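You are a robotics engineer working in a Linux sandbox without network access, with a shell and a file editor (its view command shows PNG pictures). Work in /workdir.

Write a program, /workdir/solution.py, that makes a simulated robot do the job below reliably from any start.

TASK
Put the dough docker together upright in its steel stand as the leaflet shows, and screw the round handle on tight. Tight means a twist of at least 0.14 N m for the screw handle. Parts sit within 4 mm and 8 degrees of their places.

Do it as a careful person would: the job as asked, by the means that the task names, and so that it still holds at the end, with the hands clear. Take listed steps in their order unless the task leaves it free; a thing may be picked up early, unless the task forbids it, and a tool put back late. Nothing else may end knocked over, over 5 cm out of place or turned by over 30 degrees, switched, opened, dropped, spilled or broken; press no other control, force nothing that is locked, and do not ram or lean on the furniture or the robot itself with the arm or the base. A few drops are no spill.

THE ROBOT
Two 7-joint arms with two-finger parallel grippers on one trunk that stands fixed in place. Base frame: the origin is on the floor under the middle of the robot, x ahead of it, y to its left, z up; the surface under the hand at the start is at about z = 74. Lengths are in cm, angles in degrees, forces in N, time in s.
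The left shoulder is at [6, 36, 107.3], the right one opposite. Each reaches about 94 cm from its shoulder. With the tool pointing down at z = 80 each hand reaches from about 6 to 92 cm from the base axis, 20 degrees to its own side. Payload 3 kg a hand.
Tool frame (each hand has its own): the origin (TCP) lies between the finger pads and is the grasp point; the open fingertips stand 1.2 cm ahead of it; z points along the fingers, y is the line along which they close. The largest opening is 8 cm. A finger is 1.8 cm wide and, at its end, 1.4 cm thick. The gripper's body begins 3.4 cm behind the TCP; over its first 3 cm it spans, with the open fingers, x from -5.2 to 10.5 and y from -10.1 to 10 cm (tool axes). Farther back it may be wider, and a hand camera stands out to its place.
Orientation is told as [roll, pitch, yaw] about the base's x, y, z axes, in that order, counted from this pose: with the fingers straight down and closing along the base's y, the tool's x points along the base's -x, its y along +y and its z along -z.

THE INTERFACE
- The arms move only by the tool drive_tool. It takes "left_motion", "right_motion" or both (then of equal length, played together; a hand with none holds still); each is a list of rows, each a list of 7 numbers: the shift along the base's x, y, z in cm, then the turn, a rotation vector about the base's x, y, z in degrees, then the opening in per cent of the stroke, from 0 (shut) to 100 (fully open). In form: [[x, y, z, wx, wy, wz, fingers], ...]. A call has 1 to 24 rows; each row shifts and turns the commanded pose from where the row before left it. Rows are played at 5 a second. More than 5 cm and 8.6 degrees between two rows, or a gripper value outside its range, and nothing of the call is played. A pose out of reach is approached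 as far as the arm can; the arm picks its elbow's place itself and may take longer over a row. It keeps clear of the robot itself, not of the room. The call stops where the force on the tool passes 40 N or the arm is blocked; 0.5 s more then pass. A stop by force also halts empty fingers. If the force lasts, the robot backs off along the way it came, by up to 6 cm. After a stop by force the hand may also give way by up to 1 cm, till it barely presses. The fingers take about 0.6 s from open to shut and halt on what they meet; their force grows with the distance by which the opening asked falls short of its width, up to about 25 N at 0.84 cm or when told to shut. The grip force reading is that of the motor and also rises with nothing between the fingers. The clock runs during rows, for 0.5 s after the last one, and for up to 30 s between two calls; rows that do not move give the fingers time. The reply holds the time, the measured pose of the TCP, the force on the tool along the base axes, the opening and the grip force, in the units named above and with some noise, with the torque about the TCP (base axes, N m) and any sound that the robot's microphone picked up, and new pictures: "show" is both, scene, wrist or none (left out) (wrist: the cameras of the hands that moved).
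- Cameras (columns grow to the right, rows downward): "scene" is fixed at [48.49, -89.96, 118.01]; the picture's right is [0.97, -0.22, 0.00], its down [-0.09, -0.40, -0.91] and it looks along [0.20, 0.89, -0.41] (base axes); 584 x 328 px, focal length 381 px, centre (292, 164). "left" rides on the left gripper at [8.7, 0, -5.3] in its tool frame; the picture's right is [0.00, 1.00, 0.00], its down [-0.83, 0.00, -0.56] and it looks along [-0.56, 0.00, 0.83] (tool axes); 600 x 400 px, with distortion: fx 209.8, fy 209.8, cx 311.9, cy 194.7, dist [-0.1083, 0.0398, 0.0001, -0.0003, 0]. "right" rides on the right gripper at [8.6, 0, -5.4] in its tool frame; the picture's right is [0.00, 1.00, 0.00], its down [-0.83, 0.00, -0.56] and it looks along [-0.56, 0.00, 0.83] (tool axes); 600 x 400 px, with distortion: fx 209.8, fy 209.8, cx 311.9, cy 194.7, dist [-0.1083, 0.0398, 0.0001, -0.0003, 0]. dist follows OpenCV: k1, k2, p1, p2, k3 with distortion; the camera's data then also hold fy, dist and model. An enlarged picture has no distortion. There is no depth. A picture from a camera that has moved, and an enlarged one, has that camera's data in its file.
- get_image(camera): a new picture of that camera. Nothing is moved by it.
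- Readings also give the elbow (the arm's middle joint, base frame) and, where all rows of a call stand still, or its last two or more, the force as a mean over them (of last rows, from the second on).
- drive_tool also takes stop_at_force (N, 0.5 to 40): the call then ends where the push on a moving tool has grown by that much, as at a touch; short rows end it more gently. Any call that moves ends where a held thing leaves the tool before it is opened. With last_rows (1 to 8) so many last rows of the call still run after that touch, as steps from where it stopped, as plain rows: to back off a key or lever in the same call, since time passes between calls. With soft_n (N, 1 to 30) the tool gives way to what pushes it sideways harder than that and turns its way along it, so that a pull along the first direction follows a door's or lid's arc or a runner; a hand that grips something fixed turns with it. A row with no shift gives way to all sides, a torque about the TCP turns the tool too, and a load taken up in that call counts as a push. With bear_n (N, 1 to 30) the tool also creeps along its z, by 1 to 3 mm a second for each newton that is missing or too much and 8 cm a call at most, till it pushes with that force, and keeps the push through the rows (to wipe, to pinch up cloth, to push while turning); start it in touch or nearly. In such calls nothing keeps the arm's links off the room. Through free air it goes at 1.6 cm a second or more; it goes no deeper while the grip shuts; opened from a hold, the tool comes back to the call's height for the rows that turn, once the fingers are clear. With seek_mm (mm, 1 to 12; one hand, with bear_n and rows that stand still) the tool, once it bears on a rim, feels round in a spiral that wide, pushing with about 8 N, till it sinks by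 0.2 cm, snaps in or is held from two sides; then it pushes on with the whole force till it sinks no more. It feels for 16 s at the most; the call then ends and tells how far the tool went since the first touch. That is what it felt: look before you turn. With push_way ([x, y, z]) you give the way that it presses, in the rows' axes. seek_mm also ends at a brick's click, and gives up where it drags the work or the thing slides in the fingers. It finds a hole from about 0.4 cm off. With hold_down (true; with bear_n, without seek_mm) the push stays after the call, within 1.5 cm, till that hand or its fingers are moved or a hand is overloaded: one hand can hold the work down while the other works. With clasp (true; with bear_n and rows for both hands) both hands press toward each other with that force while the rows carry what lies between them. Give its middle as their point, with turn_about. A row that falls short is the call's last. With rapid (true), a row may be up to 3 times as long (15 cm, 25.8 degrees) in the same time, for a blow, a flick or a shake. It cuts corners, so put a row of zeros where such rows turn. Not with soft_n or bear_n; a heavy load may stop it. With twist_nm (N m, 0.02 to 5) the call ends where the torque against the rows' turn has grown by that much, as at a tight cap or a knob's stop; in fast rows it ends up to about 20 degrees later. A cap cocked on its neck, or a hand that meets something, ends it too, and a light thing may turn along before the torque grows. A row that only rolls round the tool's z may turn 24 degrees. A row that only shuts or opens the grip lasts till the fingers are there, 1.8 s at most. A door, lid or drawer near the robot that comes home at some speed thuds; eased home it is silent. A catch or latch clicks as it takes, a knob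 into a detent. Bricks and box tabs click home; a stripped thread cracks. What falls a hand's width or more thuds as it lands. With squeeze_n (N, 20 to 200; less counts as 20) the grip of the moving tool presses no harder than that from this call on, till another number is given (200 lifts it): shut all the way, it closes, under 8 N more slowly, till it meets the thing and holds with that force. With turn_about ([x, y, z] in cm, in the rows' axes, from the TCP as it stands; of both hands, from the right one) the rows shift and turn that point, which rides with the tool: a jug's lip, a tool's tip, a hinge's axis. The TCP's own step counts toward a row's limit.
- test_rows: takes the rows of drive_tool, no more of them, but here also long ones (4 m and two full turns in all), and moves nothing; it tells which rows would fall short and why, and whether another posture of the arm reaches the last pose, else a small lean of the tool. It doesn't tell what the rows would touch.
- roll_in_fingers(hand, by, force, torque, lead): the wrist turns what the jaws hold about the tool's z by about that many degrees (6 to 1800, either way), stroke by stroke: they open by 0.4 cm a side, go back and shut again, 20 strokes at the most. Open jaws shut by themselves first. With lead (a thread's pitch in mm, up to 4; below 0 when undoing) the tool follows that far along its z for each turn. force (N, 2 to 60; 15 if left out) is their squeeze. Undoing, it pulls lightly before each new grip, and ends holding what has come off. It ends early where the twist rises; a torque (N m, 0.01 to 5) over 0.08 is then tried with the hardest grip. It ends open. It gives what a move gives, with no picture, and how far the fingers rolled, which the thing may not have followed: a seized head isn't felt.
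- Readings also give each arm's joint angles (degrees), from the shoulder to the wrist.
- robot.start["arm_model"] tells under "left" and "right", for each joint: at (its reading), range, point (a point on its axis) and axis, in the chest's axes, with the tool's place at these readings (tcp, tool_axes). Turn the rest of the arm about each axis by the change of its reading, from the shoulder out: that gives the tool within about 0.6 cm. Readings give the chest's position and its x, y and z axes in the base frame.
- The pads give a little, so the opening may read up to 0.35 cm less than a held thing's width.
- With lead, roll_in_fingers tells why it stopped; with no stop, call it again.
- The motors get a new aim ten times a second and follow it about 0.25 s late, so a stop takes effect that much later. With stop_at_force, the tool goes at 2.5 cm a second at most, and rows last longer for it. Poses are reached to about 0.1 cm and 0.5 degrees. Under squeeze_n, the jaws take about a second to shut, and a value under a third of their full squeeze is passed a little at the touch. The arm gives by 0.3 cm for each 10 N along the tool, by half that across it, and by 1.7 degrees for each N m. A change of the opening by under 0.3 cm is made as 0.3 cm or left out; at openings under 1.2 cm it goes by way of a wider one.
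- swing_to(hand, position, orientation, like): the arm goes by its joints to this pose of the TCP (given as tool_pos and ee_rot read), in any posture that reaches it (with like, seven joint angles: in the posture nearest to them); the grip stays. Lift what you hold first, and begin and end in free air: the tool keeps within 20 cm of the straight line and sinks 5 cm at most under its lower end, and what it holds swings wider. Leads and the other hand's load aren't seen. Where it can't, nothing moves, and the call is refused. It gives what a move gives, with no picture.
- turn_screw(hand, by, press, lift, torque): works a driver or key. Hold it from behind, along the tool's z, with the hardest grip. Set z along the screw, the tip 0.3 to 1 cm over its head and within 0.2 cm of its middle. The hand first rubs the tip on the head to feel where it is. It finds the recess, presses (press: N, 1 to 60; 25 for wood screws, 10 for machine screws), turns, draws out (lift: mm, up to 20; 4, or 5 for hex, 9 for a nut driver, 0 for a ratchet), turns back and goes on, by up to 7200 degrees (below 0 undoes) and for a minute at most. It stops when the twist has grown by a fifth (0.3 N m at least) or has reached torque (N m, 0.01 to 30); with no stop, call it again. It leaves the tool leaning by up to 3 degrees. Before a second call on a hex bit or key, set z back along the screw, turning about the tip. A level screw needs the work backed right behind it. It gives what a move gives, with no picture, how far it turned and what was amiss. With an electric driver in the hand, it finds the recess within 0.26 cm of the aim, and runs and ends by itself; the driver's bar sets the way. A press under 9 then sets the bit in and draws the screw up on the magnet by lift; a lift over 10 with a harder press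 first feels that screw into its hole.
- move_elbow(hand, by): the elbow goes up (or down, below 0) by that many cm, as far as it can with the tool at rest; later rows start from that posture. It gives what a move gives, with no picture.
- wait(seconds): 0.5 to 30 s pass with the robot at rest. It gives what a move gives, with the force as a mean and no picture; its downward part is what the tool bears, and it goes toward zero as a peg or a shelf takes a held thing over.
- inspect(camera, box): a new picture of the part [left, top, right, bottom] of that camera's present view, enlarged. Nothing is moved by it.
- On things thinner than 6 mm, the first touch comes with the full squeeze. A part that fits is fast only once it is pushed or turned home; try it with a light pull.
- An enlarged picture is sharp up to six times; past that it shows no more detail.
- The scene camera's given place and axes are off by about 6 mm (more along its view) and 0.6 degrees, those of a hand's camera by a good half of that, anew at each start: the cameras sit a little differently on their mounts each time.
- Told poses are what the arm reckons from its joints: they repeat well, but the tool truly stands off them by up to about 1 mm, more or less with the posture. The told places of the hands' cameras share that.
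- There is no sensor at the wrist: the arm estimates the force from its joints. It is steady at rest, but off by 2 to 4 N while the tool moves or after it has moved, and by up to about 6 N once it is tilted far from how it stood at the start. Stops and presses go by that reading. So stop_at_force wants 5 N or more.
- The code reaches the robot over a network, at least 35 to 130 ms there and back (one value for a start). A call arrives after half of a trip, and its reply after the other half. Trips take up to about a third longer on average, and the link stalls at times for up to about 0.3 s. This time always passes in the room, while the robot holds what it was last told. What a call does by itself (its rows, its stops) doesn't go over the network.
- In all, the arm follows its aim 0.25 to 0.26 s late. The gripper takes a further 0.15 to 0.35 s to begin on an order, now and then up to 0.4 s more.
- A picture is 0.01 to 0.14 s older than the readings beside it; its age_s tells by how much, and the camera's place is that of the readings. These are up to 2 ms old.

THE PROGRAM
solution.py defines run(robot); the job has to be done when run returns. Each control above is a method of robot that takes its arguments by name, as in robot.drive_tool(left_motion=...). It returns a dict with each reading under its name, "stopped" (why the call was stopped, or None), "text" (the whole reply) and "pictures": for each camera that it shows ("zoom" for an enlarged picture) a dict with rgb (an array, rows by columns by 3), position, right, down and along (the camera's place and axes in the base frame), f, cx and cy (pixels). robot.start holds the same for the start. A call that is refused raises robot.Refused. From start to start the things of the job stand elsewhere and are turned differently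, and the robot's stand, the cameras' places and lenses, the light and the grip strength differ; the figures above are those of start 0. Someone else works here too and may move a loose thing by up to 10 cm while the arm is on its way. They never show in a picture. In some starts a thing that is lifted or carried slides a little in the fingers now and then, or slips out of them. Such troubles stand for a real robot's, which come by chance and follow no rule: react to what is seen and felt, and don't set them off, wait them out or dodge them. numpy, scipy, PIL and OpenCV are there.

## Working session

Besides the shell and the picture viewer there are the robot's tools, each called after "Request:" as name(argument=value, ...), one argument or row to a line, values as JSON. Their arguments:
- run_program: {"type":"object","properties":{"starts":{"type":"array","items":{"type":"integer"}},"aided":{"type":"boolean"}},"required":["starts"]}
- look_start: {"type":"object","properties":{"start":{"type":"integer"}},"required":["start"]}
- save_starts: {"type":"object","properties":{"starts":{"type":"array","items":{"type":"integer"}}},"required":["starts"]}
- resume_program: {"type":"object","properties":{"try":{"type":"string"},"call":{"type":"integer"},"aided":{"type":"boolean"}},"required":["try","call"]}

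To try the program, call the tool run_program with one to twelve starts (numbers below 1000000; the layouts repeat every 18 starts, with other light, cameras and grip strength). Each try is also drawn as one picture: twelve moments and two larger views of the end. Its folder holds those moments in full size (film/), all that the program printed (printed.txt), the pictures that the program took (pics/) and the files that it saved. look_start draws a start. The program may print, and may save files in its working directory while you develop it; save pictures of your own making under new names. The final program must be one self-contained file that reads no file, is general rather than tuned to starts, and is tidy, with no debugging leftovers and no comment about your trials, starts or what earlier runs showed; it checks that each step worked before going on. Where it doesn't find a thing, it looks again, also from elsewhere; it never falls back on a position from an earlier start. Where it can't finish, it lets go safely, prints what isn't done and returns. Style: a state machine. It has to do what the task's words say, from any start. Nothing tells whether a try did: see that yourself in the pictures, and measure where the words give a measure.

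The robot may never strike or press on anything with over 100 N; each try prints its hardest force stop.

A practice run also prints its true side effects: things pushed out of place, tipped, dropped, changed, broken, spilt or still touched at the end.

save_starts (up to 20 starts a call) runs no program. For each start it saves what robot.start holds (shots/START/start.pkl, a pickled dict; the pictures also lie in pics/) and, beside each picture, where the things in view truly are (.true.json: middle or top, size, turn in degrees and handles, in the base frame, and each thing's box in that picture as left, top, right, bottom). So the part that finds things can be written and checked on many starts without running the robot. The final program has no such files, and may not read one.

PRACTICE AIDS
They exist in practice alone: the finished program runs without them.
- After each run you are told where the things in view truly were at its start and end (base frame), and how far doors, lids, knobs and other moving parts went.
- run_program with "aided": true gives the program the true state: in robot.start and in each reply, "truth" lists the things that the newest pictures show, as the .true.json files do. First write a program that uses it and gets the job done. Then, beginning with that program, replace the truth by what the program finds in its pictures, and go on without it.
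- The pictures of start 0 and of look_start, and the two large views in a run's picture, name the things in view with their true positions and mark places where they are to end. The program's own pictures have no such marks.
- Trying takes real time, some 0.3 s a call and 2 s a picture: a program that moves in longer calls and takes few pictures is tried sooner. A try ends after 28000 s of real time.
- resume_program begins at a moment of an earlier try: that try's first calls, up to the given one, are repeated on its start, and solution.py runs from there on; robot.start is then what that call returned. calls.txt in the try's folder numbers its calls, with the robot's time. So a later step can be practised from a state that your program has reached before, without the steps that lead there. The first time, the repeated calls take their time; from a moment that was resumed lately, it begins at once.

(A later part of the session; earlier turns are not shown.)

```bash
cd /workdir && cat dev/p1_vision.py dev/p5_find.py
```

```text
# ---------------------------------------------------------------- pictures

WOOD = np.array([0.26, -0.41])  # log(R/G), log(B/G) of the table top in a neutral picture


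def soft(value, width):
    return np.clip(0.5 + value / (2 * width), 0, 1)


class View:
    """An undistorted picture and the frame of its camera."""

    def __init__(self, picture, tone=(*WOOD, 4.85)):
        rgb = np.ascontiguousarray(picture["rgb"])
        self.f, self.centre = picture["f"], np.array([picture["cx"], picture["cy"]])
        if picture.get("dist") is not None:
            lens = np.array([[self.f, 0, self.centre[0]], [0, self.f, self.centre[1]], [0, 0, 1]])
            rgb = cv2.undistort(rgb, lens, np.array(picture["dist"], float))
        axes = np.c_[picture["right"], picture["down"], picture["along"]]
        self.camera = frame(picture["position"], Rotation.from_matrix(axes).as_matrix())
        self.rgb, self.size = rgb, np.array(rgb.shape[1::-1])
        self.tone = tone  # the wood's two colour ratios and its log brightness in this camera
        self.hidden = np.zeros(rgb.shape[:2], np.uint8)

    def seen_from(self, f):
        """The same view, with its camera told in frame f."""
        other = object.__new__(View)
        other.__dict__.update(self.__dict__, camera=inverse(f) @ self.camera)
        return other

    def local(self, points):
        return (points - self.camera[:3, 3]) @ self.camera[:3, :3]

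    def project(self, points):
        p = self.local(points)
        return p[..., :2] / np.maximum(p[..., 2:], 0.3) * self.f + self.centre

    def inside(self, pixels, margin=2):
        return np.all((pixels >= margin) & (pixels <= self.size - 1 - margin), axis=-1)

    def read(self, image, pixels):
        pixels = np.asarray(pixels, np.float32)
        flat = pixels.ndim == 2
        values = cv2.remap(image, pixels[None] if flat else pixels, None, cv2.INTER_LINEAR,
                           borderMode=cv2.BORDER_REPLICATE)
        return values[0] if flat else values

    def paint(self, bodies, mask=None):
        """Mask of convex bodies, each given by its points."""
        mask = np.zeros_like(self.hidden) if mask is None else mask
        for body in bodies:
            hull = cv2.convexHull(np.clip(self.project(body), -2e4, 2e4).astype(np.float32))
            cv2.fillConvexPoly(mask, np.round(hull * 8).astype(np.int32), 1, shift=3)
        return mask

    def logs(self):
        return np.log(cv2.GaussianBlur(self.rgb.astype(np.float32), (0, 0), 1.0 if self.f > 400 else 0.7) + 6)

    @functools.lru_cache(maxsize=8)
    def layers(self, colour):
        """An image of the three log colours and of how well each pixel shows the named colour, from 0 to 1."""
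        logs = self.logs()
        r, g, b = cv2.split(logs)
        red, blue, light = r - g + WOOD[0] - self.tone[0], b - g + WOOD[1] - self.tone[1], (r + g + b) / 3 - self.tone[2]
        grey = [soft(blue - 0.6 * red + 0.38, 0.1), soft(red + 0.2, 0.1), soft(0.13 - blue, 0.08), soft(0.3 - red, 0.08)]
        tests = {
            "red": lambda: [soft(red + 0.5 * blue - 0.33, 0.2)],
            "blue": lambda: [soft(blue - 0.4 * red - 0.22, 0.2)],
            "green": lambda: [soft(-0.15 - red, 0.15), soft(-0.1 - blue, 0.1)],
            "wood": lambda: [soft(red - 0.1, 0.08), soft(0.55 - red, 0.1), soft(-0.25 - blue, 0.08), soft(light + 0.8, 0.2)],
            "grey": lambda: grey,
            "pale": lambda: [*grey, soft(light + 0.6, 0.2)],
            "black": lambda: [*grey, soft(-0.4 - light, 0.2)],
            "rough": lambda: [soft(cv2.morphologyEx(light, cv2.MORPH_GRADIENT, np.ones((5, 5))) - 0.2, 0.1)],
            "dark": lambda: [soft(-0.75 - light, 0.6)],
            "any": lambda: [np.zeros_like(light)],
        }
        return np.dstack([logs, np.float32(np.minimum.reduce(tests[colour]()))])


class Shape:
    """A thing's edges: the outline of its convex bodies, and lines on its faces.

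    The plain bodies lack its colour. A line is given as its points, the normals of the face that it
    lies on, and whether the colour ends there.
    """

    def __init__(self, colour, bodies=(), lines=(), plain=()):
        self.colour, self.lines = colour, list(lines)
        self.bodies = list(bodies) + list(plain)
        self.coloured = [True] * len(bodies) + [False] * len(plain)

    def edges(self, place, view, count=160):
        """Points along the edges in view, their outward normals, and whether the colour ends there."""
        pieces = []
        for body, coloured in zip(self.bodies, self.coloured):
            hull = cv2.convexHull(view.project(carry(place, body)).astype(np.float32), returnPoints=False).ravel()
            pieces.append((body[hull], body[np.roll(hull, -1)], np.tile((coloured, True), (len(hull), 1))))
        eye = carry(inverse(place), view.camera[:3, 3])
        for line, face, coloured in self.lines:
            k = np.flatnonzero((unit(eye - line) * face).sum(1)[:-1] > 0.12)
            pieces.append((line[k], line[k + 1], np.tile((coloured, False), (len(k), 1))))
        starts, ends, flags = (np.vstack(column) for column in zip(*pieces))
        if not len(starts):
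            return starts, starts[:, :2], flags[:, 0]
        a, b = view.project(carry(place, starts)), view.project(carry(place, ends))
        lengths = np.minimum(np.linalg.norm(b - a, axis=1), 900)
        run = np.cumsum(lengths)
        marks = np.arange(1.0, run[-1], np.clip(run[-1] / count, 2, 12))
        k = np.searchsorted(run, marks)
        points = ends[k] - ((run[k] - marks) / lengths[k])[:, None] * (ends - starts)[k]
        normals = unit(b - a)[k, ::-1] * [1, -1]
        pixels = view.project(carry(place, points))
        keep = view.inside(pixels)
        if keep.any():
            keep &= view.read(view.hidden, pixels) == 0
            if len(self.bodies) > 1:
                whole = view.paint([carry(place, body) for body in self.bodies])
                keep &= ~flags[k, 1] | (view.read(whole, np.round(pixels + 2.2 * normals)) == 0)
        return points[keep], normals[keep], flags[k, 0][keep]


def edge_strength(view, colour, pixels, normals, coloured, reach):
    """Offsets along each normal and how much an edge shows there, from 0 to 1."""
    step = max(1.0, reach / 16)
    offsets = np.arange(-reach - step, reach + step + 0.01, step)
    profile = view.read(view.layers(colour), pixels[:, None] + offsets[:, None] * normals[:, None])
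    change = profile[:, 2:] - profile[:, :-2]
    contrast = np.linalg.norm(change[..., :3], axis=2)
    contrast = contrast / (contrast + 0.14)
    if colour == "any":
        return offsets[1:-1], contrast
    ending = np.clip(-change[..., 3], 0, None)
    share = (coloured * (0.55 - 0.4 * profile[:, -1, 3]))[:, None]
    return offsets[1:-1], (1 - share) * contrast + share * ending / (ending + 0.1)


def find_edges(view, colour, pixels, normals, coloured, reach):
    """For each pixel: how far along its normal the likeliest edge lies, and its strength."""
    offsets, strength = edge_strength(view, colour, pixels, normals, coloured, reach)
    rows = np.arange(len(pixels))
    peaks = np.zeros_like(strength)
    peaks[:, 1:-1] = strength[:, 1:-1] * (strength[:, 1:-1] >= np.maximum(strength[:, :-2], strength[:, 2:]))
    best = np.clip(np.argmax(peaks * (1 - 0.45 * (offsets / reach) ** 2), axis=1), 1, len(offsets) - 2)
    left, top, right = (strength[rows, best + i] for i in (-1, 0, 1))
    between = np.clip(0.5 * (left - right) / np.minimum(left - 2 * top + right, -1e-6), -0.5, 0.5)
    return offsets[best] + between * (offsets[1] - offsets[0]), peaks[rows, best]


def best_shift(view, shape, place, reach):
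    """The shift in the picture, up to reach pixels, that lays the shape best on edges."""
    points, normals, coloured = shape.edges(place, view)
    if len(points) < 10:
        return np.zeros(2)
    span = int(reach * 1.42) + 2
    offsets, strength = edge_strength(view, shape.colour, view.project(carry(place, points)), normals, coloured, span)
    line = np.arange(-reach, reach + 0.01, max(1.0, reach / 30))
    shifts = np.stack(np.meshgrid(line, line), -1).reshape(-1, 2)
    column = (shifts @ normals.T - offsets[0]) / (offsets[1] - offsets[0])
    votes = view.read(strength.astype(np.float32) ** 2,
                      np.dstack([column, np.broadcast_to(np.arange(len(points)), column.shape)])).mean(1)
    return shifts[np.argmax(votes * (1 - 0.1 * (shifts ** 2).sum(1) / reach ** 2))]


def fit(sights, guess, spread, reaches=(16, 10, 6, 4, 3), search=0.0, slack=1.0):
    """Lay a thing on its edges in several views; gives its frame and the share of edge that is met.

    sights: (view, shape) pairs. spread: how far the guess may be off, as three shifts and three
    turns. search: how far to look for it first. slack: scales how far the views may disagree.
    """
    place = guess.copy()
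    ranges = np.array([np.linalg.norm(view.local(place[:3, 3])) for view, _ in sights])
    scales = np.array([view.f for view, _ in sights]) / ranges
    shifts = np.array([best_shift(view, shape, place, min(search * scale, 110)) if search else np.zeros(2)
                       for (view, shape), scale in zip(sights, scales)])
    loose = np.repeat(slack * scales * (0.005 + 0.0025 * ranges), 2)
    prior = 1 / np.r_[spread, loose] ** 2
    met = [0.0]
    for reach in reaches:
        normal, gradient, met = np.diag(prior), np.zeros(len(prior)), []
        off = np.r_[place[:3, 3] - guess[:3, 3], turn_vector(place[:3, :3] @ guess[:3, :3].T), shifts.ravel()]
        for i, (view, shape) in enumerate(sights):
            points, normals, coloured = shape.edges(place, view)
            if len(points) < 10:
                met.append(0.0)
                continue
            points = carry(place, points)
            pixels = view.project(points) + shifts[i]
            miss, strength = find_edges(view, shape.colour, pixels, normals, coloured, reach)
            local = view.local(points)
            pull = np.c_[normals, -(normals * local[:, :2]).sum(1) / local[:, 2]] * (view.f / local[:, 2:])
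            pull = pull @ view.camera[:3, :3].T
            rows = np.zeros((len(points), len(prior)))
            rows[:, :3] = pull
            rows[:, 3:6] = np.radians(np.cross(points - place[:3, 3], pull))
            rows[:, 6 + 2 * i:8 + 2 * i] = normals
            trust = np.clip(strength / 0.3 - 1, 0, 1)
            weight = trust / (1 + (miss / (0.4 * reach)) ** 2) * 60 / len(points)
            normal += rows.T @ (rows * weight[:, None])
            gradient += rows.T @ (weight * miss)
            met.append(np.mean(trust * np.exp(-0.5 * (miss / 1.5) ** 2)))
        step = np.linalg.solve(normal, gradient - prior * off)
        place = frame(place[:3, 3] + step[:3], turn(step[3:6]) @ place[:3, :3])
        shifts = shifts + step[6:].reshape(-1, 2)
    discord = np.max(np.abs(shifts.ravel()) / loose)
    return place, 0.5 * (np.mean(met) + np.min(met)) / (1 + (discord / 6) ** 4)


# ---------------------------------------------------------------- finding things

CELL = 0.4
GRID = block(np.arange(26, 104, CELL), np.arange(-76, 76, CELL), (0,)).reshape(195, 380, 3)


def wood_tone(views):
    """The colour of the table top in these views."""
    samples = []
    for view in views:
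        pixels = view.project(GRID[20:130:3, 60:-60:3].reshape(-1, 3) + Z * TABLE)
        logs = view.read(view.logs(), pixels[view.inside(pixels)])
        samples.append(np.c_[logs[:, 0] - logs[:, 1], logs[:, 2] - logs[:, 1], logs.mean(1)])
    samples = np.vstack(samples)
    red, blue = samples[:, 0], samples[:, 1]
    return tuple(np.median(samples[(red - blue > 0.4) & (red > 0.05) & (red < 0.55)], axis=0))


class Plan:
    """The table as seen from above, pieced together from several views."""

    def __init__(self, views, screens=()):
        self.views = views
        self.masks = [cv2.dilate(view.paint([body for body in screens if view.local(body)[:, 2].min() > 1],
                                            view.hidden.copy()), np.ones((5, 5), np.uint8)) for view in views]

    def show(self, colour, height):
        """How well each cell shows a colour at that height; cells that no view has seen give 0."""
        points, total, weights = GRID + Z * height, 0.0, 0.004
        for view, mask in zip(self.views, self.masks):
            pixels, ray = view.project(points), view.camera[:3, 3] - points
            weight = view.inside(pixels) * (view.read(mask, pixels) == 0) * unit(ray)[..., 2] ** 4
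            total, weights = total + weight * view.read(view.layers(colour), pixels)[..., 3], weights + weight
        return (total / weights).astype(np.float32)


def match(image, inner, outer, weight=1.0):
    """For each cell, the image's mean in one region round it less that in another; regions are tests of (x, y)."""
    x, y = np.mgrid[-64:65, -64:65] * CELL
    kernel = inner(x, y) / np.sum(inner(x, y)) - weight * outer(x, y) / np.sum(outer(x, y))
    return cv2.filter2D(image, -1, kernel.astype(np.float32), borderType=cv2.BORDER_CONSTANT)


def band(near, far):
    return lambda x, y: (np.hypot(x, y) >= near) & (np.hypot(x, y) < far)


def peaks(image, least, spacing, height):
    """The places where an image peaks, the highest first."""
    cells = np.argwhere((image == ndimage.maximum_filter(image, int(spacing / CELL) | 1)) & (image > least))
    found = []
    for i, j in sorted(cells, key=lambda cell: -image[tuple(cell)]):
        if all(apart(GRID[i, j], other) > spacing for other in found):
            found.append(GRID[i, j] + Z * height)
    return found


def fit_standing(kind, views, guesses):
    """Fit a thing that stands level on the table to the views that show it largest."""
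    best, most = None, 0.3
    for guess in guesses:
        thing = Thing(kind, guess)
        shown = [len(kind.shape.edges(guess, view, 900)[0]) for view in views]
        sights = [(views[i], kind.shape) for i in np.argsort(shown)[-3:] if shown[i] > 0.4 * max(shown)]
        thing.place, score = fit(sights, guess, [1.5, 1.5, 0.01, 0.05, 0.05, 3], reaches=(10, 8, 5, 4, 3), search=1.2)
        thing.score = score
        if score > most:
            best, most = thing, score
    return best


def find_stand(views):
    likeness = match(Plan(views).show("grey", TABLE + 2), band(0, 6.5), band(8, 9.5))
    return fit_standing(STAND, views, [level(spot) for spot in peaks(likeness, 0.3, 10, TABLE)[:2]])


def find_leaflet(views):
    likeness = match(Plan(views).show("pale", TABLE), lambda x, y: (x > 0) & (x < 3) & (np.abs(y) < 21),
                     lambda x, y: (x > -2) & (x < 1) & (np.abs(y) < 25) & ((x < 0) | (np.abs(y) > 22.5)))
    guesses = [frame(spot, turn(Z * yaw) @ turn(-Y * LEAFLET_LEAN))
               for spot in peaks(likeness, 0.3, 10, TABLE)[:1] for yaw in (-4, 0, 4)]
    return fit_standing(LEAFLET, views, guesses)


def find_boards(views):
    """The two boards, the one with the axle's holder first."""
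    green = cv2.morphologyEx(np.uint8(Plan(views).show("green", TABLE + 1.2) > 0.5), cv2.MORPH_OPEN, np.ones((3, 3)))
    labels, count = ndimage.label(green)
    guesses = []
    for label in 1 + np.argsort(ndimage.sum(green, labels, range(1, count + 1)))[::-1][:2]:
        (x, y), sides, yaw = cv2.minAreaRect(GRID[labels == label][:, :2].astype(np.float32))
        if min(sides) > 15:
            guesses.append(level((x, y, TABLE), wrap(yaw, 90)))
    pairs = [[fit_standing(kind, views, [guess]) for kind, guess in zip((AXLE_BOARD, PIN_BOARD), order)]
             for order in itertools.permutations(guesses, 2)]
    return max((pair for pair in pairs if all(pair)), key=lambda pair: sum(board.score for board in pair), default=[])


def find_table_top(views):
    """How far each cell lies inside the edge of the wooden top."""
    wood = cv2.morphologyEx(np.uint8(Plan(views).show("wood", TABLE) > 0.6), cv2.MORPH_OPEN, np.ones((9, 9)))
    labels, count = ndimage.label(wood)
    cells = np.argwhere(labels == 1 + np.argmax(ndimage.sum(wood, labels, range(1, count + 1))))
    top = cv2.fillConvexPoly(np.zeros_like(wood), cv2.convexHull(np.int32(cells[:, ::-1])), 1)
    return ndimage.distance_transform_edt(np.pad(top, 1))[1:-1, 1:-1] * CELL


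def find_loose(plan, top, stand):
    """Where parts seem to lie within a mask of cells, by their colour and size; on the pale stand, pins by their shadows."""
    height = TABLE + 1.6
    red, blue, pale, black = (plan.show(colour, height) * top for colour in ("red", "blue", "pale", "black"))
    pale = np.where(apart(GRID, stand.middle) > STAND.radius + 1, pale, plan.show("rough", height + 1))
    likeness = {GUIDE: match(red, band(0.6, 2.2), band(4, 5), 0.5),
                SPACER: match(blue, band(0, 1.1), band(2.5, 3.5), 0.5),
                PIN_WHEEL: match(pale, band(0, 2.2), band(3.6, 4.8)),
                HANDLE: match(black, band(0, 1.4), band(4.4, 5.6), 1.5)}
    likeness[HANDLE] = cv2.GaussianBlur(np.maximum(likeness[HANDLE], 0), (0, 0), 1.0 / CELL) * 2
    upright = match(np.minimum(plan.show("black", height + 2.4), black), band(0, 1.0), band(2.5, 4))
    likeness[AXLE] = np.maximum(likeness[HANDLE], 1.5 * upright)
    return [Thing(kind, frame(spot, turn(Y * 90 * (kind is AXLE))) @ frame(-kind.mark)) for kind, image in likeness.items()
            for spot in peaks(image, 0.3, max(1.7 * kind.radius, 5 * (kind.low < -3)), height)[:ORDER.count(kind) + 3]]


def resting_turns(kind):
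    """The ways in which a part may lie, as rough rotations."""
    def tipped(slant, count, period=360):
        return [turn(Z * a) @ turn(Y * slant) for a in np.arange(count) * period / count]

    if kind is HANDLE:
        return tipped(90, 36) + [np.eye(3)]
    if kind is AXLE:
        return [lying @ turn(Z * a) for lying in tipped(92, 24) for a in (0, 90)] + tipped(0, 4, 180)
    if kind is PIN_WHEEL:
        flat = [turn_onto(Z, lean[:, 2]) @ turn(Z * a) for lean in [np.eye(3)] + tipped(25, 5) for a in (0, 10, 20)]
        return flat + [on_two_pins @ turn(Z * 15) for on_two_pins in tipped(45, 10) + tipped(67, 12) + tipped(90, 12, 180)]
    return [np.eye(3)] + tipped(45 if kind is SPACER else 25, 6) + tipped(90, 4, 180)


def fit_part(shape, views, guesses, spread, search=0.0):
    """The best of the fits of a shape from several guesses: (frame, score)."""
    def attempt(guess, reaches, reach):
        place, score = fit([(view, shape) for view in views], guess, spread, reaches, reach)
        sunk = TABLE - carry(place, np.vstack(shape.bodies))[:, 2].min()  # so deep, it has been laid on its shadow
        return place, score * soft(0.9 - sunk, 0.4)

    rough = sorted((attempt(guess, (18, 12, 8, 5), search) for guess in guesses), key=lambda result: -result[1])
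    return max((attempt(place, (8, 5, 4, 3), min(search, 0.2)) for place, _ in rough[:3]), key=lambda result: result[1])


def fit_resting(kind, views, ground):
    """Fit a part that lies anyhow near a point of the ground: (frame, score)."""
    spread = (1, 1, 1, 4, 4, 8) if kind in (HANDLE, AXLE) else (1, 1, 1, 15, 15, 15)
    turns = np.array(resting_turns(kind))
    heights = 0.2 - (turns[:, 2] @ (kind.points - kind.mark).T).min(1)
    guesses, place, score = frame(ground + np.outer(heights, Z), turns) @ frame(-kind.mark), None, -1
    for _ in range(4):
        found = fit_part(DISTANT_AXLE if kind is AXLE else kind.shape, views, guesses, spread, search=1.3)
        if kind is HANDLE:
            found = fit_part(kind.shape, views, either_way(found[0]), spread)
        if found[1] < score + 0.01:
            break
        place, score = found
        guesses = frame(block((-0.8, 0, 0.8), (-0.8, 0, 0.8), (0,))) @ place
        if score < 0.7:
            guesses = [*guesses, *frame(carry(place, kind.mark), turns) @ frame(-kind.mark)]
    upside_down = kind not in (HANDLE, AXLE) and place[2, 2] < 0
    return place @ frame(rotation=turn(X * 180 * upside_down)), score


def fit_turned_axle(axle, views):
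    """Fit the axle however its flat grip is turned; lying, it rests on one of the grip's sides: (frame, score)."""
    if axle.upright:
        guesses = axle.place @ level((0, 0, 0), np.arange(0, 180, 15))
        return fit_part(FLAT_GRIP, views, guesses, (0.1, 0.1, 0.1, 0.3, 0.3, 3), search=0.3)
    along = axle.place[:3, 2]
    square = frame(axle.place[:3, 3], turn(Z * heading(along)) @ turn(Y * angle(along, Z)))
    guesses = [frame(Z * up) @ square @ level(Z * slide, a) for a, slide, up in block((0, 90), (0, -0.6, 0.6), (0, 0.5))]
    return fit_part(AXLE.shape, views, guesses, (0.3, 0.3, 0.3, 1, 1, 3), search=0.3)


def fit_held(part, view):
    """Fit a part in the fingers, in a view that is told in the tool's frame: (frame, score)."""
    sights = [(view, part.kind.shape)]
    spread = np.array([0.1, 0.03, 0.1, 1, 0.5 if part.kind is HANDLE else 3, 4 if part.kind is PIN_WHEEL else 1])
    place, score = fit(sights, fit(sights, part.place, 2 * spread, slack=0.1, search=0.2)[0], spread, slack=0.1)
    for slide, tilt in ((0, 0), (0, -20), (0, 20), (1.5, 0), (3, 0)):
        guess = frame(Z * slide, turn(Y * tilt)) @ part.place
        slid, better = fit(sights, guess, [0.6, 0.05, 0.6, 2, 15, 15], slack=0.1, search=1.2)
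        slid, better = fit(sights, slid, spread, slack=0.1)
        if better > 1.25 * score:
            place, score = slid, better
    if part.kind is not AXLE:
        # One view tells the range poorly: it is set so that the part has moved, if at all, downward.
        ray, down = unit(place[:3, 3] - view.camera[:3, 3]), unit(Z - view.tool[2, :3])
        stiffness = np.eye(3) - 0.95 * np.outer(down, down)
        moved = carry(place @ inverse(part.place), np.zeros(3))
        place[:3, 3] -= ray * (ray @ stiffness @ moved) / (ray @ stiffness @ ray + 0.08)
    return place, score


def either_way(place):
    """Guesses for the handle, whose two ends look much alike."""
    return [place @ frame(Z * slide, turn(X * flip)) for slide in (0, -0.5, 0.5) for flip in (0, 180)]
```

```bash
cd /workdir && cat dev/p3_arm.py; cat dev/harness.py; cat build.py
```

```text
# ---------------------------------------------------------------- the arms

UPPER_ARM, FOREARM, WRIST_BACK, WRIST_SIDE = 32.66, 39.28, 20.7, 8.8
STROKE, PALM_BACK = 8.0, 3.4
HOME_JOINTS = [0, -30, 0, 156, 0, 54, 0]


class Setback(Exception):
    """A step did not work; the message says what was seen or felt."""


def balls(points, radius):
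    return np.c_[points, np.full(len(points), radius)]


def carry_balls(axes, origins, spheres):
    """Balls of one frame, laid out for each of many frames."""
    centres = spheres[:, :3] @ np.swapaxes(axes, -1, -2) + origins[:, None]
    return np.dstack([centres, np.broadcast_to(spheres[:, 3], centres.shape[:2])])


# The gripper's body, the camera and the last link as balls in the tool's frame, margins included.
PALM = np.vstack([balls(block((-0.8, 0.8), np.linspace(-9.1, 9.1, 13), (-4.4,)), 1.3),
                  balls(block((0,), np.linspace(-7.4, 7.4, 7), (-7.2,)), 3.5),
                  balls(block((-2.6, -4.2), (-0.9, 0.9), (-4.5, -6.6)), 1.6)])
CAMERA = np.vstack([balls([[9.1, 0, -6.1]], 2.6), balls([[4.5, 0, -9.5], [7.0, 0, -8.8]], 2.2)])
FLANGE = balls([[0, 0, -13], [0, 0, -18]], 5.2)


def finger_balls(width, gap):
    """Points of the room that the fingers sweep when they close from gap to width."""
    across = (-0.9, -0.3, 0.3, 0.9)
    parts = [block(across, np.linspace(width / 2, gap / 2 + 1.4, 6), (1.2,))]
    parts += [block(across, (width / 2, gap / 2 + 0.7, gap / 2 + out), (z,))
              for z, out in ((0.3, 1.45), (-0.6, 1.55), (-1.5, 2.1), (-2.5, 2.6))]
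    points = np.vstack(parts)
    return balls(np.vstack([points, points * [1, -1, 1]]), 0.0)


def hand_bodies(gap):
    """What the hand's own camera sees of the hand, as convex bodies in the tool's frame."""
    pad = block((-0.9, 0.9), (gap / 2, gap / 2 + 1.5), (-0.55, 1.2))
    shank = np.vstack([block((-0.9, 0.9), (gap / 2 + 0.1, gap / 2 + 1.55), (-0.5,)),
                       block((-1.1, 1.1), (gap / 2 + 0.1, gap / 2 + 2.7), (-2.4, -3.5))])
    return [pad, shank, pad * [1, -1, 1], shank * [1, -1, 1], block((-5.2, 2.3), (-10, 10), (-3.3, -6))]


def fit_pads(sights, along):
    """Where the finger pads seem to be for a camera that sits off its told place, most of all along its view."""
    spread, found = [0.4, 0.4, 0.4, 0.3, 0.3, 0.3], []
    for depth in np.arange(-1.8, 1.9, 0.3):
        seen, _ = fit(sights, frame(depth * along), spread, reaches=(16, 12, 8, 5), search=1.3, slack=3)
        for reaches in ((16, 10, 6), (6, 4, 3, 3)):
            seen, score = fit(sights, frame(seen[:3, 3]), spread, reaches, slack=0.05)
        found.append((seen, score))
    return max(found, key=lambda result: result[1])


class Arm:
    """One arm with its gripper and its camera."""

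    def __init__(self, robot, side):
        start, model = robot.start, robot.start["arm_model"][side]
        self.robot, self.side, self.readings = robot, side, dict(start)
        self.shoulder = carry(frame(start["chest position"], np.transpose(start["chest axes"])), model["point"][0])
        self.outward = np.sign(self.shoulder[1])
        self.sense = np.sign(np.dot(model["axis"][6], model["tool_axes"][2]))
        self.twists = np.sort(self.sense * np.array(model["range"][6]))
        self.knob = balls([[2.5, 5.5 * self.outward, -13], [5.0, 4.0 * self.outward, -13]], 4.2)
        self.lens = start["pictures"][side]
        self.aim = self.pose
        self.asked_gap = min(self.gap, STROKE)
        self.mount = inverse(self.tool) @ View(self.lens).camera
        self.correction = np.eye(4)
        self.tone = (*WOOD, 4.85)
        self.held = None  # the part in the fingers, placed in the tool's frame

    # ---- readings

    def call(self, control, **arguments):
        reply = getattr(self.robot, control)(**arguments)
        self.readings.update(reply)
        return reply

    def reading(self, name):
        return np.array(self.readings[f"{self.side}_{name}"], float)

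    @property
    def gap(self):
        return float(self.reading("finger_gap"))

    @property
    def pose(self):
        pose = np.r_[self.reading("tool_pos"), self.reading("ee_rot")]
        yaw = heading(pose[:3] - self.shoulder) - self.sense * self.reading("joint angles")[6]
        pose[5] = yaw + wrap(pose[5] - yaw)
        return pose

    @property
    def tool(self):
        return frame_of(self.pose)

    @property
    def home(self):
        return np.array([42, self.shoulder[1], 102, 0, 0, 0.0])

    # ---- what the arm can do

    def posture(self, poses):
        """The wrist's centre, the forearm's way back, the wrist's side and the stretch, with the elbow up."""
        along = tool_axes(poses)[..., 2]
        hub = poses[:, :3] - WRIST_BACK * along
        back = unit(unit(self.shoulder - hub) + 0.7 * Z)
        for _ in range(3):
            side = unit(back - (back * along).sum(1, keepdims=True) * along)
            wrist = hub + WRIST_SIDE * side
            stretch = np.linalg.norm(self.shoulder - wrist, axis=1)
            inward = unit(self.shoulder - wrist)
            upward = unit(Z - inward[:, 2:] * inward)
            rise = np.arccos(np.clip((stretch ** 2 + FOREARM ** 2 - UPPER_ARM ** 2) / (2 * stretch * FOREARM), -1, 1))
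            rise = rise[:, None] + np.radians(12.1)
            back = np.cos(rise) * inward + np.sin(rise) * upward
        return wrist, back, side, stretch

    def strain(self, poses, reach=70.8):
        """How hard each pose is on the joints: near 0 when easy, infinite beyond their reach."""
        axes = tool_axes(poses)
        wrist, back, side, stretch = self.posture(poses)
        bearing = heading(wrist - self.shoulder)
        twist = np.degrees(np.arctan2(-(side * axes[..., 1]).sum(1), (side * axes[..., 0]).sum(1)))
        twist = bearing - poses[:, 5] + wrap(twist - bearing + poses[:, 5])
        spare = np.minimum(twist - self.twists[0], self.twists[1] - twist)
        bend = angle(-back, axes[..., 2])
        unflipped = (np.cross(axes[..., 2], side) * np.cross(self.shoulder - wrist, Z)).sum(1) > 0.25 * stretch
        fits = ((stretch > 27) & (stretch < reach) & (spare > 10) & (bend > 22) & (bend < 150) & unflipped
                & (poses[:, 1] * self.outward > -20))
        cost = (np.clip(stretch - 66, 0, None) * 0.8 + np.clip(40 - spare, 0, None) * 0.05
                + np.clip(40 - bend, 0, None) * 0.1 + np.abs(twist) * 0.012)
        return np.where(fits, cost, np.inf)

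    def ways(self, a, b):
        """The straight way between two poses, and ways on which the hand is upright and drawn in at their middle."""
        middle = (a + b) / 2 * [1, 1, 1, 0, 0, 1]
        inward = unit((self.shoulder - middle[:3]) * [1, 1, 0])
        return [[a, b]] + [[a, shifted(middle, pull * inward), b] for pull in (0, 8, 16, 24)]

    def body(self, poses, fingers):
        """The hand and the forearm as balls, for each pose."""
        axes = tool_axes(poses)
        wrist, back, side, _ = self.posture(poses)
        hinge = np.cross(axes[..., 2], side)
        centres = [wrist + k * hinge for k in (-8.3, 0, 8.3)] + [wrist - WRIST_SIDE * side - 2 * axes[..., 2]]
        centres += [wrist + d * back + k * hinge for d in (8, 16, 24) for k in (-5, 5)]
        forearm = np.dstack([np.stack(centres, 1), np.full((len(poses), len(centres)), 6.6)])
        hand = np.vstack([fingers, PALM, CAMERA, FLANGE, self.knob])
        return np.hstack([carry_balls(axes, poses[:, :3], hand), forearm])

    def load(self):
        """The fingers as they stand and what they hold, as balls in the tool's frame."""
        fingers = finger_balls(self.gap, max(self.gap, self.asked_gap))
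        return fingers if self.held is None else np.vstack([fingers, balls(self.held.points[::4], 0.0)])

    # ---- moving

    def rows_to(self, start, goal, step):
        path = np.linspace(start, goal, 9)
        axes = tool_axes(path)
        swing = np.linalg.norm(turn_vector(axes[1:] @ np.swapaxes(axes[:-1], 1, 2)), axis=1).max() * 8
        count = int(np.ceil(max(np.linalg.norm(goal[:3] - start[:3]) / step, swing / 8.2, 1)))
        marks = np.r_[0:count, count - 0.3, count] / count if count > 1 else np.array([0.0, 1.0])
        path = start + marks[:, None] * (goal - start)
        axes = tool_axes(path)
        return np.c_[np.diff(path[:, :3], axis=0), turn_vector(axes[1:] @ np.swapaxes(axes[:-1], 1, 2)),
                     np.full(len(path) - 1, 100 * self.asked_gap / STROKE)]

    def drive(self, *route, step=4.5, **guard):
        """Go straight from pose to pose; False if something stopped the arm."""
        route = [self.aim] + [np.array(pose, float) for pose in route]
        rows = np.vstack([self.rows_to(a, b, step) for a, b in zip(route, route[1:])])
        for first in range(0, len(rows), 24):
            if self.call("drive_tool", **{f"{self.side}_motion": rows[first:first + 24].tolist()}, **guard)["stopped"]:
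                self.aim = self.pose
                break
        else:
            self.aim = route[-1]
        if self.held is not None and self.gap < self.held.kind.width - 0.6:
            name, self.held = self.held.kind.name, None
            raise Setback(f"the {name} slipped out of the fingers")
        return not self.readings["stopped"]

    def go(self, *route, within=0.6, step=4.5):
        """Go through free air, and correct what the joints leave undone at the end."""
        goal = np.array(route[-1], float)
        for _ in range(4):
            if not self.drive(*route, step=step):
                raise Setback(f"the {self.side} arm was stopped: {self.readings['stopped']}")
            miss = goal - self.pose
            if np.linalg.norm(miss[:3]) < within and np.abs(miss[3:]).max() < 0.3 + 5 * within:
                return
            if np.linalg.norm(self.reading("force")) > 11:
                self.aim = self.pose
                raise Setback(f"the {self.side} hand met something")
            self.aim, route = goal - miss, [goal]
        if np.linalg.norm(miss[:3]) > 1:
            self.aim = self.pose
            raise Setback(f"the {self.side} arm fell short of its pose")

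    def raise_elbow(self):
        """Undo the elbow's sideways drift, which leads to the joints' ends and takes the forearm off its way."""
        if abs(self.reading("joint angles")[2]) < 10:
            return
        if np.allclose(self.aim, self.home):
            self.call("swing_to", hand=self.side, position=self.home[:3].tolist(), orientation=[0, 0, 0], like=HOME_JOINTS)
        else:
            self.call("move_elbow", hand=self.side, by=30)

    def set_gap(self, gap):
        self.asked_gap = float(np.clip(gap, 0, STROKE))
        self.drive(self.aim)

    def release(self, gap=STROKE):
        self.held = None
        self.set_gap(gap)

    # ---- looking

    def pixels(self, local):
        """Where points of the camera's frame lie in its distorted picture."""
        k1, k2 = self.lens["dist"][:2]
        flat = local[..., :2] / np.maximum(local[..., 2:], 0.3)
        spread = np.minimum((flat ** 2).sum(-1, keepdims=True), 4)
        return flat * (1 + k1 * spread + k2 * spread ** 2) * self.lens["f"] + [self.lens["cx"], self.lens["cy"]]

    def picture(self, points=None, margin=1.0):
        """The whole picture, or an enlarged one of the given points and a margin round them."""
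        if points is None:
            return self.call("get_image", camera=self.side)["pictures"][self.side]
        size = np.array(self.lens["rgb"].shape[1::-1], float)
        local = carry(inverse(self.tool @ self.mount @ self.correction), points)
        pixels = np.clip(self.pixels(local), 0, size)
        low, high = pixels.min(0), pixels.max(0)
        pad = margin * self.lens["f"] / max(np.median(local[:, 2]), 3)
        half = np.clip(((high - low + 2 * pad) / size).max(), 0.17, 0.98) * size / 2
        middle = np.clip((low + high) / 2, half, size - half)
        box = np.round(np.r_[middle - half, middle + half]).astype(int).tolist()
        return self.call("inspect", camera=self.side, box=box)["pictures"]["zoom"]

    def look(self, points=None, margin=1.0, past_held=True):
        """A view with the camera's true place, in which the hand (and what it holds) is masked."""
        view = View(self.picture(points, margin), self.tone)
        view.camera = view.camera @ self.correction
        view.tool = self.tool
        bodies = hand_bodies(self.gap) + (self.held.bodies if self.held and past_held else [])
        view.hidden = cv2.dilate(view.paint([carry(view.tool, body) for body in bodies]), np.ones((9, 9), np.uint8))
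        return view

    def calibrate(self):
        """Find how the camera truly sits from the finger pads, whose places are known; False if that fails."""
        sights = []
        for gap, sides in ((2.0, [(1, -1)]), (STROKE, [(1,), (-1,)])):
            self.set_gap(gap)
            for side in sides:
                pads = np.vstack([hand_bodies(self.gap)[0] * [1, sign, 1] for sign in side])
                view = View(self.picture(carry(self.tool, pads), 0.8), self.tone)
                sights.append((view.seen_from(self.tool), pads_shape(self.gap)))
        seen, score = fit_pads(sights, self.mount[:3, 2])
        if score > 0.65:
            self.correction = inverse(self.mount) @ inverse(seen) @ self.mount
        return score > 0.65




# ================= development harness (never in the final file) =================
import pickle as _pk, time as _tm, os as _os, copy as _cp, traceback as _tb
np.set_printoptions(precision=2, suppress=True, linewidth=200)
_REC = []; _FITS = []; _STATE = {'n': 0, 'time': 0, 'pics': 0}
def say(*a):
    with open('log.txt', 'a') as f: print(f"[{_STATE['n']} t{_STATE['time']:.0f}]", *a, file=f)
class _Proxy:
    def __init__(s, r): s._r = r; s.start = r.start; s.Refused = r.Refused
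    def __getattr__(s, name):
        def call(**kw):
            try: r = getattr(s._r, name)(**kw)
            except s._r.Refused as e:
                say('   REFUSED', name, e); _REC.append((name, kw, e)); _STATE['n'] += 1; raise
            _STATE['n'] += 1; _STATE['time'] = r.get('time', _STATE['time']); _REC.append((name, kw, r))
            if r.get('pictures'): _STATE['pics'] += 1
            if r.get('pictures'):
                pics = {}
                for k, p in r['pictures'].items():
                    with open('raw.bin', 'ab') as f: at = f.tell(); f.write(np.ascontiguousarray(p['rgb']).tobytes())
                    pics[k] = dict(p, rgb=(at, p['rgb'].shape))
                _REC[-1] = (name, kw, dict(r, pictures=pics))
            ex = [l for l in r['text'].split('\n') if l and not l.startswith(('left_', 'right_', 'chest', 'time')) and 'joints allow' not in l and 'stops so far' not in l]
            if name not in ('inspect', 'get_image'):
                h = kw.get('hand') or ('left' if 'left_motion' in kw else 'right')
                opt = {k: v for k, v in kw.items() if not k.endswith('motion')}
                if ex or r['stopped'] or set(opt) - {'stop_at_force'}:
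                    say('   ', name, h, opt, 'pos', r.get(h + '_tool_pos'), r.get(h + '_ee_rot'), 'F', r.get(h + '_force'), 'T', r.get(h + '_ft_torque'), 'gap', r.get(h + '_finger_gap'), '|', r['stopped'], ex)
            return r
        return call
def _desc(f): return f"{f[:3,3]} axis {f[:3,2]} tilt {angle(f[:3,2],Z):.1f} yaw {heading(f[:,0]):.1f}"
_fp = fit_part
def fit_part(shape, views, guesses, *a, **k):
    t = _tm.time(); r = _fp(shape, views, guesses, *a, **k); kind = next((q for q in _KINDS if q.shape is shape), AXLE)
    if _FITS and _FITS[-1][1] == [v.idx for v in views] and abs(_FITS[-1][3] - r[1]) < .015: return r
    _FITS.append((kind.name, [v.idx for v in views], r[0], r[1]))
    say(f'  fit#{len(_FITS)-1}', kind.name, [v.idx for v in views], _desc(r[0]), f'score {r[1]:.2f} ({_tm.time()-t:.1f}s)'); return r
_look = Arm.look
_VIEWS = {}
def _look2(s, *a, **k):
    v = _look(s, *a, **k); v.idx = len(_REC) - 1; _VIEWS[v.idx] = dict(camera=v.camera, tool=v.tool, tone=v.tone, hidden=np.packbits(v.hidden), side=s.side, gap=s.gap); return v
Arm.look = _look2
_cal = Arm.calibrate
def _cal2(s):
    r = _cal(s); say('  calib', s.side, s.correction[:3, 3], turn_vector(s.correction[:3, :3]), f'score {r:.2f}'); return r
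Arm.calibrate = _cal2
_fit = fit; _LAST = []
def fit(sights, *a, **k):
    r = _fit(sights, *a, **k); _LAST.append((sights, r)); del _LAST[:-24]; return r
_mih = Job.measure_in_hand
def _mih2(s, arm):
    b = arm.held.place; del _LAST[:]
    try: return _mih(s, arm)
    finally:
        sc = [r[1] for _, r in _LAST]; v = _LAST[-1][0][0][0]; p = arm.held.place
        _FITS.append((arm.held.kind.name, [v.idx], v.tool @ p, max(sc), v.tool @ b))
        say(f'  inhand#{len(_FITS)-1}', arm.held.kind.name, [v.idx], p[:3, 3], 'moved', p[:3, 3] - b[:3, 3], turn_vector(p[:3, :3] @ b[:3, :3].T), 'scores', np.array(sc)[1::2], 'gap', arm.gap)
Job.measure_in_hand = _mih2
_pr = Job.probe
def _pr2(s, arm, start, offset, depth):
    r = _pr(s, arm, start, offset, depth); say('  probe', arm.held.kind.name, offset, f'sunk {r:.2f} of {depth:.2f}'); return r
Job.probe = _pr2
_fm = Scene.find_mouth
def _fm2(s, views):
    del _LAST[:]
    try: return _fm(s, views)
    finally:
        if _LAST:
            p, sc = max((r for _, r in _LAST), key=lambda r: r[1]); _FITS.append(('tip' if s.built else 'socket', [v.idx for v in views], p, sc))
            say(f'  mouth#{len(_FITS)-1}', [v.idx for v in views], _desc(p), f'score {sc:.2f}')
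Scene.find_mouth = _fm2
_up = Scene.update
def _up2(s, views):
    try: _up(s, views)
    finally:
        say('  views', [v.idx for v in views], 'tones', np.array([a.tone for a in s.arms]).ravel())
        say('  fixtures', '; '.join(f"{t.kind.name} {t.place[:2,3]} {heading(t.place[:,1])-90:.1f} {getattr(t,'score',0):.2f}" for t in s.fixtures))
        say('  loose', '; '.join(f"{t.kind.name} {t.middle[:2]}" for t in s.loose))
Scene.update = _up2
_pp = Scene.plan_pick
def _pp2(s, part, *a):
    t = _tm.time(); r = _pp(s, part, *a)
    say('  plan', part.kind.name, r.arm and f'{r.arm.side} {r.pose} held {r.held[:3, 3]} tau {angle(-Z, r.held[:3, 2]):.0f} gap {r.gap:.1f} cost {r.cost:.1f}', f'without {[o.kind.name for w in a for o in w]} ({_tm.time()-t:.1f}s)'); return r
Scene.plan_pick = _pp2
def _snapshot(job):
    memo = {id(job.robot): None}
    for a in job.arms: memo[id(a.readings)] = None; memo[id(a.lens)] = {k: (v if k != 'rgb' else np.zeros((400, 600, 0))) for k, v in a.lens.items()}
    job = _cp.copy(job); job.grasp = job.stroke = None; job.retry = job.retry.__func__
    for k in _KINDS: memo[id(k)] = k.name
    j = _cp.deepcopy(job, memo)
    def plain(o):
        if isinstance(o, (Job, Arm, Scene, Thing, View)):
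            if id(o) not in seen:
                seen[id(o)] = d = {'__c': type(o).__name__}; d.update({k: plain(v) for k, v in o.__dict__.items()})
            return seen[id(o)]
        if isinstance(o, Grasp): return None
        if isinstance(o, (list, tuple)): return type(o)(plain(v) for v in o)
        if callable(o): return o.__name__
        return o
    seen = {}
    return plain(j)
_KINDS = [GUIDE, SPACER, PIN_WHEEL, HANDLE, AXLE, STAND, LEAFLET, AXLE_BOARD, PIN_BOARD]
def _restore(d, robot, readings):
    seen = {}
    def make(o):
        if isinstance(o, dict) and '__c' in o:
            if id(o) not in seen:
                seen[id(o)] = x = object.__new__(globals()[o['__c']]); x.__dict__.update({k: make(v) for k, v in o.items() if k != '__c'})
                if isinstance(x, Thing): x.kind = next(k for k in _KINDS if k.name == x.kind)
                if isinstance(x, View) and 'logs' in x.__dict__: x.rgb = np.uint8(np.clip(np.exp(np.float32(x.__dict__.pop('logs'))) - 5.5, 0, 255))
                if isinstance(x, (Arm, Job)): x.robot = robot
                if isinstance(x, Arm): x.readings = dict(readings)
            return seen[id(o)]
        if isinstance(o, (list, tuple)): return type(o)(make(v) for v in o)
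        return o
    j = make(d); j.retry = getattr(j, j.retry); return j
def _wrap_state(name):
    f = getattr(Job, name)
    def g(s):
        say('STATE', name, len(s.scene.built))
        if name in ('choose', 'aim', 'screw', 'recover', 'set_down') and SAVE:
            _pk.dump((name, _snapshot(s), {k: v for k, v in s.arms[0].readings.items() if k != 'pictures'}), open(f"ck_{_STATE['n']:04d}.pkl", 'wb'))
        if STOP_AT and STOP_AT(s, name): return None
        try: return f(s)
        except Setback as e: say('SETBACK', e); raise
    g.__name__ = name; setattr(Job, name, g)
for _n in 'calibrate survey measure choose push pick aim lower verify set_down screw tighten inspect recover give_up finish'.split():
    if hasattr(Job, _n): _wrap_state(_n)
DROP = None  # function(job, kind, rng) -> None | ('rows', n) | ('disc', r)
_D = {'held': None, 'plan': None, 'job': None, 'rng': None}
_call = Arm.call
def _call2(s, control, **kw):
    job = _D['job']
    if DROP and job and control == 'drive_tool' and s.held is not None and 'bear_n' not in kw:
        if _D['held'] is not s.held: _D.update(held=s.held, plan=DROP(job, s.held.kind, _D['rng']), rows=0)
        key = f'{s.side}_motion'; rows = kw[key]; plan = _D['plan']
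        if plan:
            at = carry(s.tool, s.held.place[:3, 3]) + np.cumsum(np.array(rows)[:, :3], 0)
            r = apart(at, job.scene.stand.middle)
            hit = np.flatnonzero(_D['rows'] + np.arange(len(rows)) >= plan[1]) if plan[0] == 'rows' else np.flatnonzero((r < 9) & (at[:, 2] > 94))
            _D['rows'] += len(rows)
            if len(hit):
                k = hit[0]; wide = min(100, (s.held.kind.width + 0.8) * 12.5)
                if plan[0] == 'rows':
                    _call(s, control, **{key: (rows[:k] + [row[:6] + [wide] for row in (rows[k:] + [[0] * 7] * 3)[:3]])[:24]})
                else:
                    _call(s, control, **{key: rows[:k + 1]})
                    here = carry(s.tool, s.held.place[:3, 3]); mid = job.scene.stand.middle
                    to = mid + unit((here - mid) * [1, 1, 0]) * plan[1] - here
                    _call(s, control, **{key: [[to[0] / 3, to[1] / 3, 0, 0, 0, 0, 0]] * 3})
                    _call(s, control, **{key: [[0] * 6 + [wide]] * 3})
                say('DROPPED', s.held.kind.name, plan, s.pose); _D['plan'] = None
                reply = _call(s, control, **{key: [[0] * 7]}); reply['stopped'] = s.readings['stopped'] = 'dropped'
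                return reply
    return _call(s, control, **kw)
Arm.call = _call2
SAVE = True; STOP_AT = None; RESUME = None; SCRIPT = None
def run(robot):
    proxy = _Proxy(robot)
    try:
        if RESUME:
            name, d, _ = _pk.load(open(RESUME, 'rb')); _STATE['n'] = int(RESUME[-8:-4]); job = _restore(d, proxy, robot.start)
            (SCRIPT or (lambda j: j.run(getattr(j, name))))(job)
        else:
            job = Job(proxy); _D.update(job=job, rng=np.random.default_rng(int(abs(robot.start['left_tool_pos'][0] * 1e3 + robot.start['right_tool_pos'][1] * 1e5)))); (SCRIPT or (lambda j: j.run(j.calibrate)))(job)
    except Exception:
        say(_tb.format_exc()); print(_tb.format_exc()[-700:])
    finally:
        raw = np.asarray(np.memmap('raw.bin', np.uint8, 'r'))
        for _, _, r in _REC:
            for p in (r.get('pictures') or {}).values() if isinstance(r, dict) else ():
                at, shape = p['rgb']; p['rgb'] = raw[at:at + np.prod(shape)].reshape(shape)
        _os.remove('raw.bin')
        _pk.dump(dict(start=robot.start, rec=[(n, k, r if isinstance(r, dict) else str(r)) for n, k, r in _REC], fits=_FITS, views=_VIEWS), open('rec.pkl', 'wb'), protocol=5)
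import faulthandler as _fh, resource as _rs
_fh.enable(open('fault.txt', 'w'))
_say = say
def say(*a):
    if a and a[0] == 'STATE': a = (*a, f'mem {_rs.getrusage(0).ru_maxrss >> 10}')
    _say(*a)
import sys,os
src=''.join(open(f'/workdir/dev/{n}').read() for n in sorted(os.listdir('/workdir/dev')) if n[0]=='p' and n[1].isdigit() and n.endswith('.py'))
if sys.argv[1:2]!=['final']:
    src+=open('/workdir/dev/harness.py').read()+'\n'.join(open(a).read() if os.path.exists(a) else a for a in sys.argv[1:])+'\n'
compile(src,'s','exec'); open('/workdir/solution.py','w').write(src); print(src.count('\n'),'lines')
```

```bash
cd /workdir && cp -r dev dev_bak_2030 && grep -n "mouth#\|probe handle\|SETBACK\|inhand.*handle\|plan handle" runs/030_start88/log.txt | cut -c1-230 | tail -40; cat dev/rv.py | head -60
```

```text
37:[93 t104]   mouth#20 [89, 91] [64.64 -8.51 73.86] axis [0. 0. 1.] tilt 0.0 yaw 0.1 score 0.72
49:[118 t134]   mouth#24 [114, 116] [64.6  -8.46 94.51] axis [-0. -0.  1.] tilt 0.2 yaw 0.2 score 0.69
61:[138 t161] SETBACK the pin wheel slipped out of the fingers
78:[177 t208]   mouth#30 [173, 175] [64.45 -8.46 94.61] axis [-0. -0.  1.] tilt 0.2 yaw 0.1 score 0.57
102:[221 t270]   mouth#38 [217, 219] [64.49 -8.53 94.51] axis [-0.  0.  1.] tilt 0.3 yaw 0.1 score 0.64
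114:[238 t296] SETBACK the pin wheel slipped out of the fingers
130:[274 t344]   mouth#45 [270, 272] [64.46 -8.49 94.55] axis [-0.  0.  1.] tilt 0.3 yaw 0.1 score 0.70
142:[294 t371] SETBACK the spacer slipped out of the fingers
160:[333 t420]   mouth#51 [329, 331] [64.46 -8.51 94.58] axis [-0.  0.  1.] tilt 0.2 yaw 0.1 score 0.69
169:[345 t437] SETBACK the pin wheel is not where it was
189:[385 t484]   mouth#58 [380, 383] [64.37 -8.48 94.62] axis [-0.  0.  1.] tilt 0.1 yaw 0.1 score 0.60
209:[422 t571]   mouth#63 [417, 420] [64.43 -8.51 94.53] axis [0. 0. 1.] tilt 0.2 yaw 0.1 score 0.69
223:[444 t605] SETBACK the pin wheel slipped out of the fingers
243:[487 t657]   mouth#69 [483, 485] [64.38 -8.49 94.57] axis [-0.  0.  1.] tilt 0.1 yaw 0.1 score 0.64
256:[510 t687] SETBACK the guide wheel slipped out of the fingers
272:[548 t728]   mouth#75 [544, 546] [64.47 -8.53 94.67] axis [0.01 0.01 1.  ] tilt 0.5 yaw 0.1 score 0.55
278:[554 t735]   plan handle right [ 74.9  -33.44  76.94  -0.     9.35 -12.06] held [1.79 0.   0.82] tau 80 gap 4.2 cost 3.7 without [] (1.3s)
284:[567 t753]   inhand#78 handle [566] [ 1.91 -0.06  0.92] moved [ 0.11 -0.06  0.13] [-0.45 -0.43  0.79] scores [0.77 0.77 0.42 0.22 0.42 0.19] gap 2.29
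285:[567 t753]   mouth#79 [562, 565] [63.68 -7.01 94.18] axis [-0.01  0.    1.  ] tilt 0.4 yaw 0.1 score 0.66
288:[576 t762]   probe handle (0, 0.75) sunk 1.36 of 1.32
289:[579 t766]   probe handle (0, 0) sunk 1.38 of 1.32
290:[584 t771]   probe handle (0.16, 0) sunk 1.33 of 1.32
292:[589 t776]   probe handle (-0.16, 0) sunk 0.02 of 1.32
293:[594 t780]   probe handle (0.08, 0.14) sunk 1.30 of 1.32
295:[599 t785]   probe handle (-0.08, -0.14) sunk 0.04 of 1.32
297:[604 t789]   probe handle (-0.08, 0.14) sunk 0.02 of 1.32
298:[609 t794]   probe handle (0.08, -0.14) sunk 1.33 of 1.32
299:[614 t798]   probe handle (0.32, 0) sunk 1.33 of 1.32
301:[619 t803]   probe handle (-0.32, 0) sunk 0.01 of 1.32
302:[619 t803] SETBACK the handle does not find its way in
307:[627 t809]   inhand#80 handle [626] [ 1.9  -0.04  0.78] moved [-0.01  0.02 -0.13] [-0.3   2.29 -0.48] scores [0.77 0.77 0.33 0.21 0.37 0.25] gap 2.29
308:[627 t809]   mouth#81 [622, 625] [64.45 -8.1  94.41] axis [-0.02  0.01  1.  ] tilt 1.2 yaw 0.2 score 0.53
311:[630 t815]   inhand#82 handle [629] [ 1.89 -0.09  0.73] moved [-0.01 -0.04 -0.05] [-0.    0.05  0.36] scores [0.81 0.81 0.53 0.21 0.43 0.2 ] gap 2.29
317:[640 t825]   plan handle right [50.61 -0.08 75.93 -0.   39.92 75.03] held [ 1.01 -0.    1.76] tau 50 gap 4.2 cost 3.9 without [] (2.8s)
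324:[654 t847]   inhand#86 handle [653] [ 0.97 -0.09  1.91] moved [ 0.06 -0.08  0.17] [-0.57 -1.02  0.81] scores [0.74 0.74 0.73 0.34 0.61 0.42] gap 2.32
325:[654 t847]   mouth#87 [649, 652] [64.6  -8.48 94.5 ] axis [-0.01  0.01  1.  ] tilt 0.9 yaw 0.2 score 0.62
329:[665 t857]   probe handle (0, 0.75) sunk 0.27 of 1.61
331:[670 t862]   probe handle (0, 0) sunk 0.27 of 1.61
333:[675 t866]   probe handle (0.16, 0) sunk 0.84 of 1.61
# usage: rv.py run cols scale  item...   (item: fN = fit N (all its views), N = view index)
exec(open('/workdir/dev/tl.py').read())
KINDS={k.name:k for k in [GUIDE, SPACER, PIN_WHEEL, HANDLE, AXLE, STAND, LEAFLET, AXLE_BOARD, PIN_BOARD]}
SHAPES={**{n:k.shape for n,k in KINDS.items()},'tip':axle_shape(-6),'socket':SOCKET}
def rec(run):
    import glob
    d=run if os.path.isdir(run) else (glob.glob(f'/workdir/runs/{run}')+glob.glob(f'/workdir/runs/{run}*'))[0]
    return pickle.load(open(d+'/rec.pkl','rb'))
def getview(R,i):
    pics=R['rec'][i][2]['pictures']; p=pics.get('zoom') or list(pics.values())[0]
    m=R['views'].get(i); v=View(p,m['tone']) if m else View(p); v.idx=i
    if m: v.camera,v.tool,v.gap,v.side=m['camera'],m['tool'],m['gap'],m['side']; v.hidden=np.unpackbits(m['hidden'])[:v.hidden.size].reshape(v.hidden.shape)
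    return v
def label(im,t):
    cv2.putText(im,t,(4,20),cv2.FONT_HERSHEY_SIMPLEX,.7,(0,0,0),4); cv2.putText(im,t,(4,20),cv2.FONT_HERSHEY_SIMPLEX,.7,(255,255,0),1); return im
if __name__=='__main__' and len(sys.argv)>4:
    R=rec(sys.argv[1]); ims=[]
    for it in sys.argv[4:]:
        if it[0] in 'fl':
            f=R['fits'][int(it[1:])]
            for i in (f[1] if it[0]=='f' else f[1][-1:]): ims.append(label(draw(getview(R,i),[(SHAPES[f[0]],f[2])]),f'{it} v{i} {f[3]:.2f}'))
        else: ims.append(label(draw(getview(R,int(it)),[]),it))
    sheet(ims,int(sys.argv[2]),float(sys.argv[3]))
```

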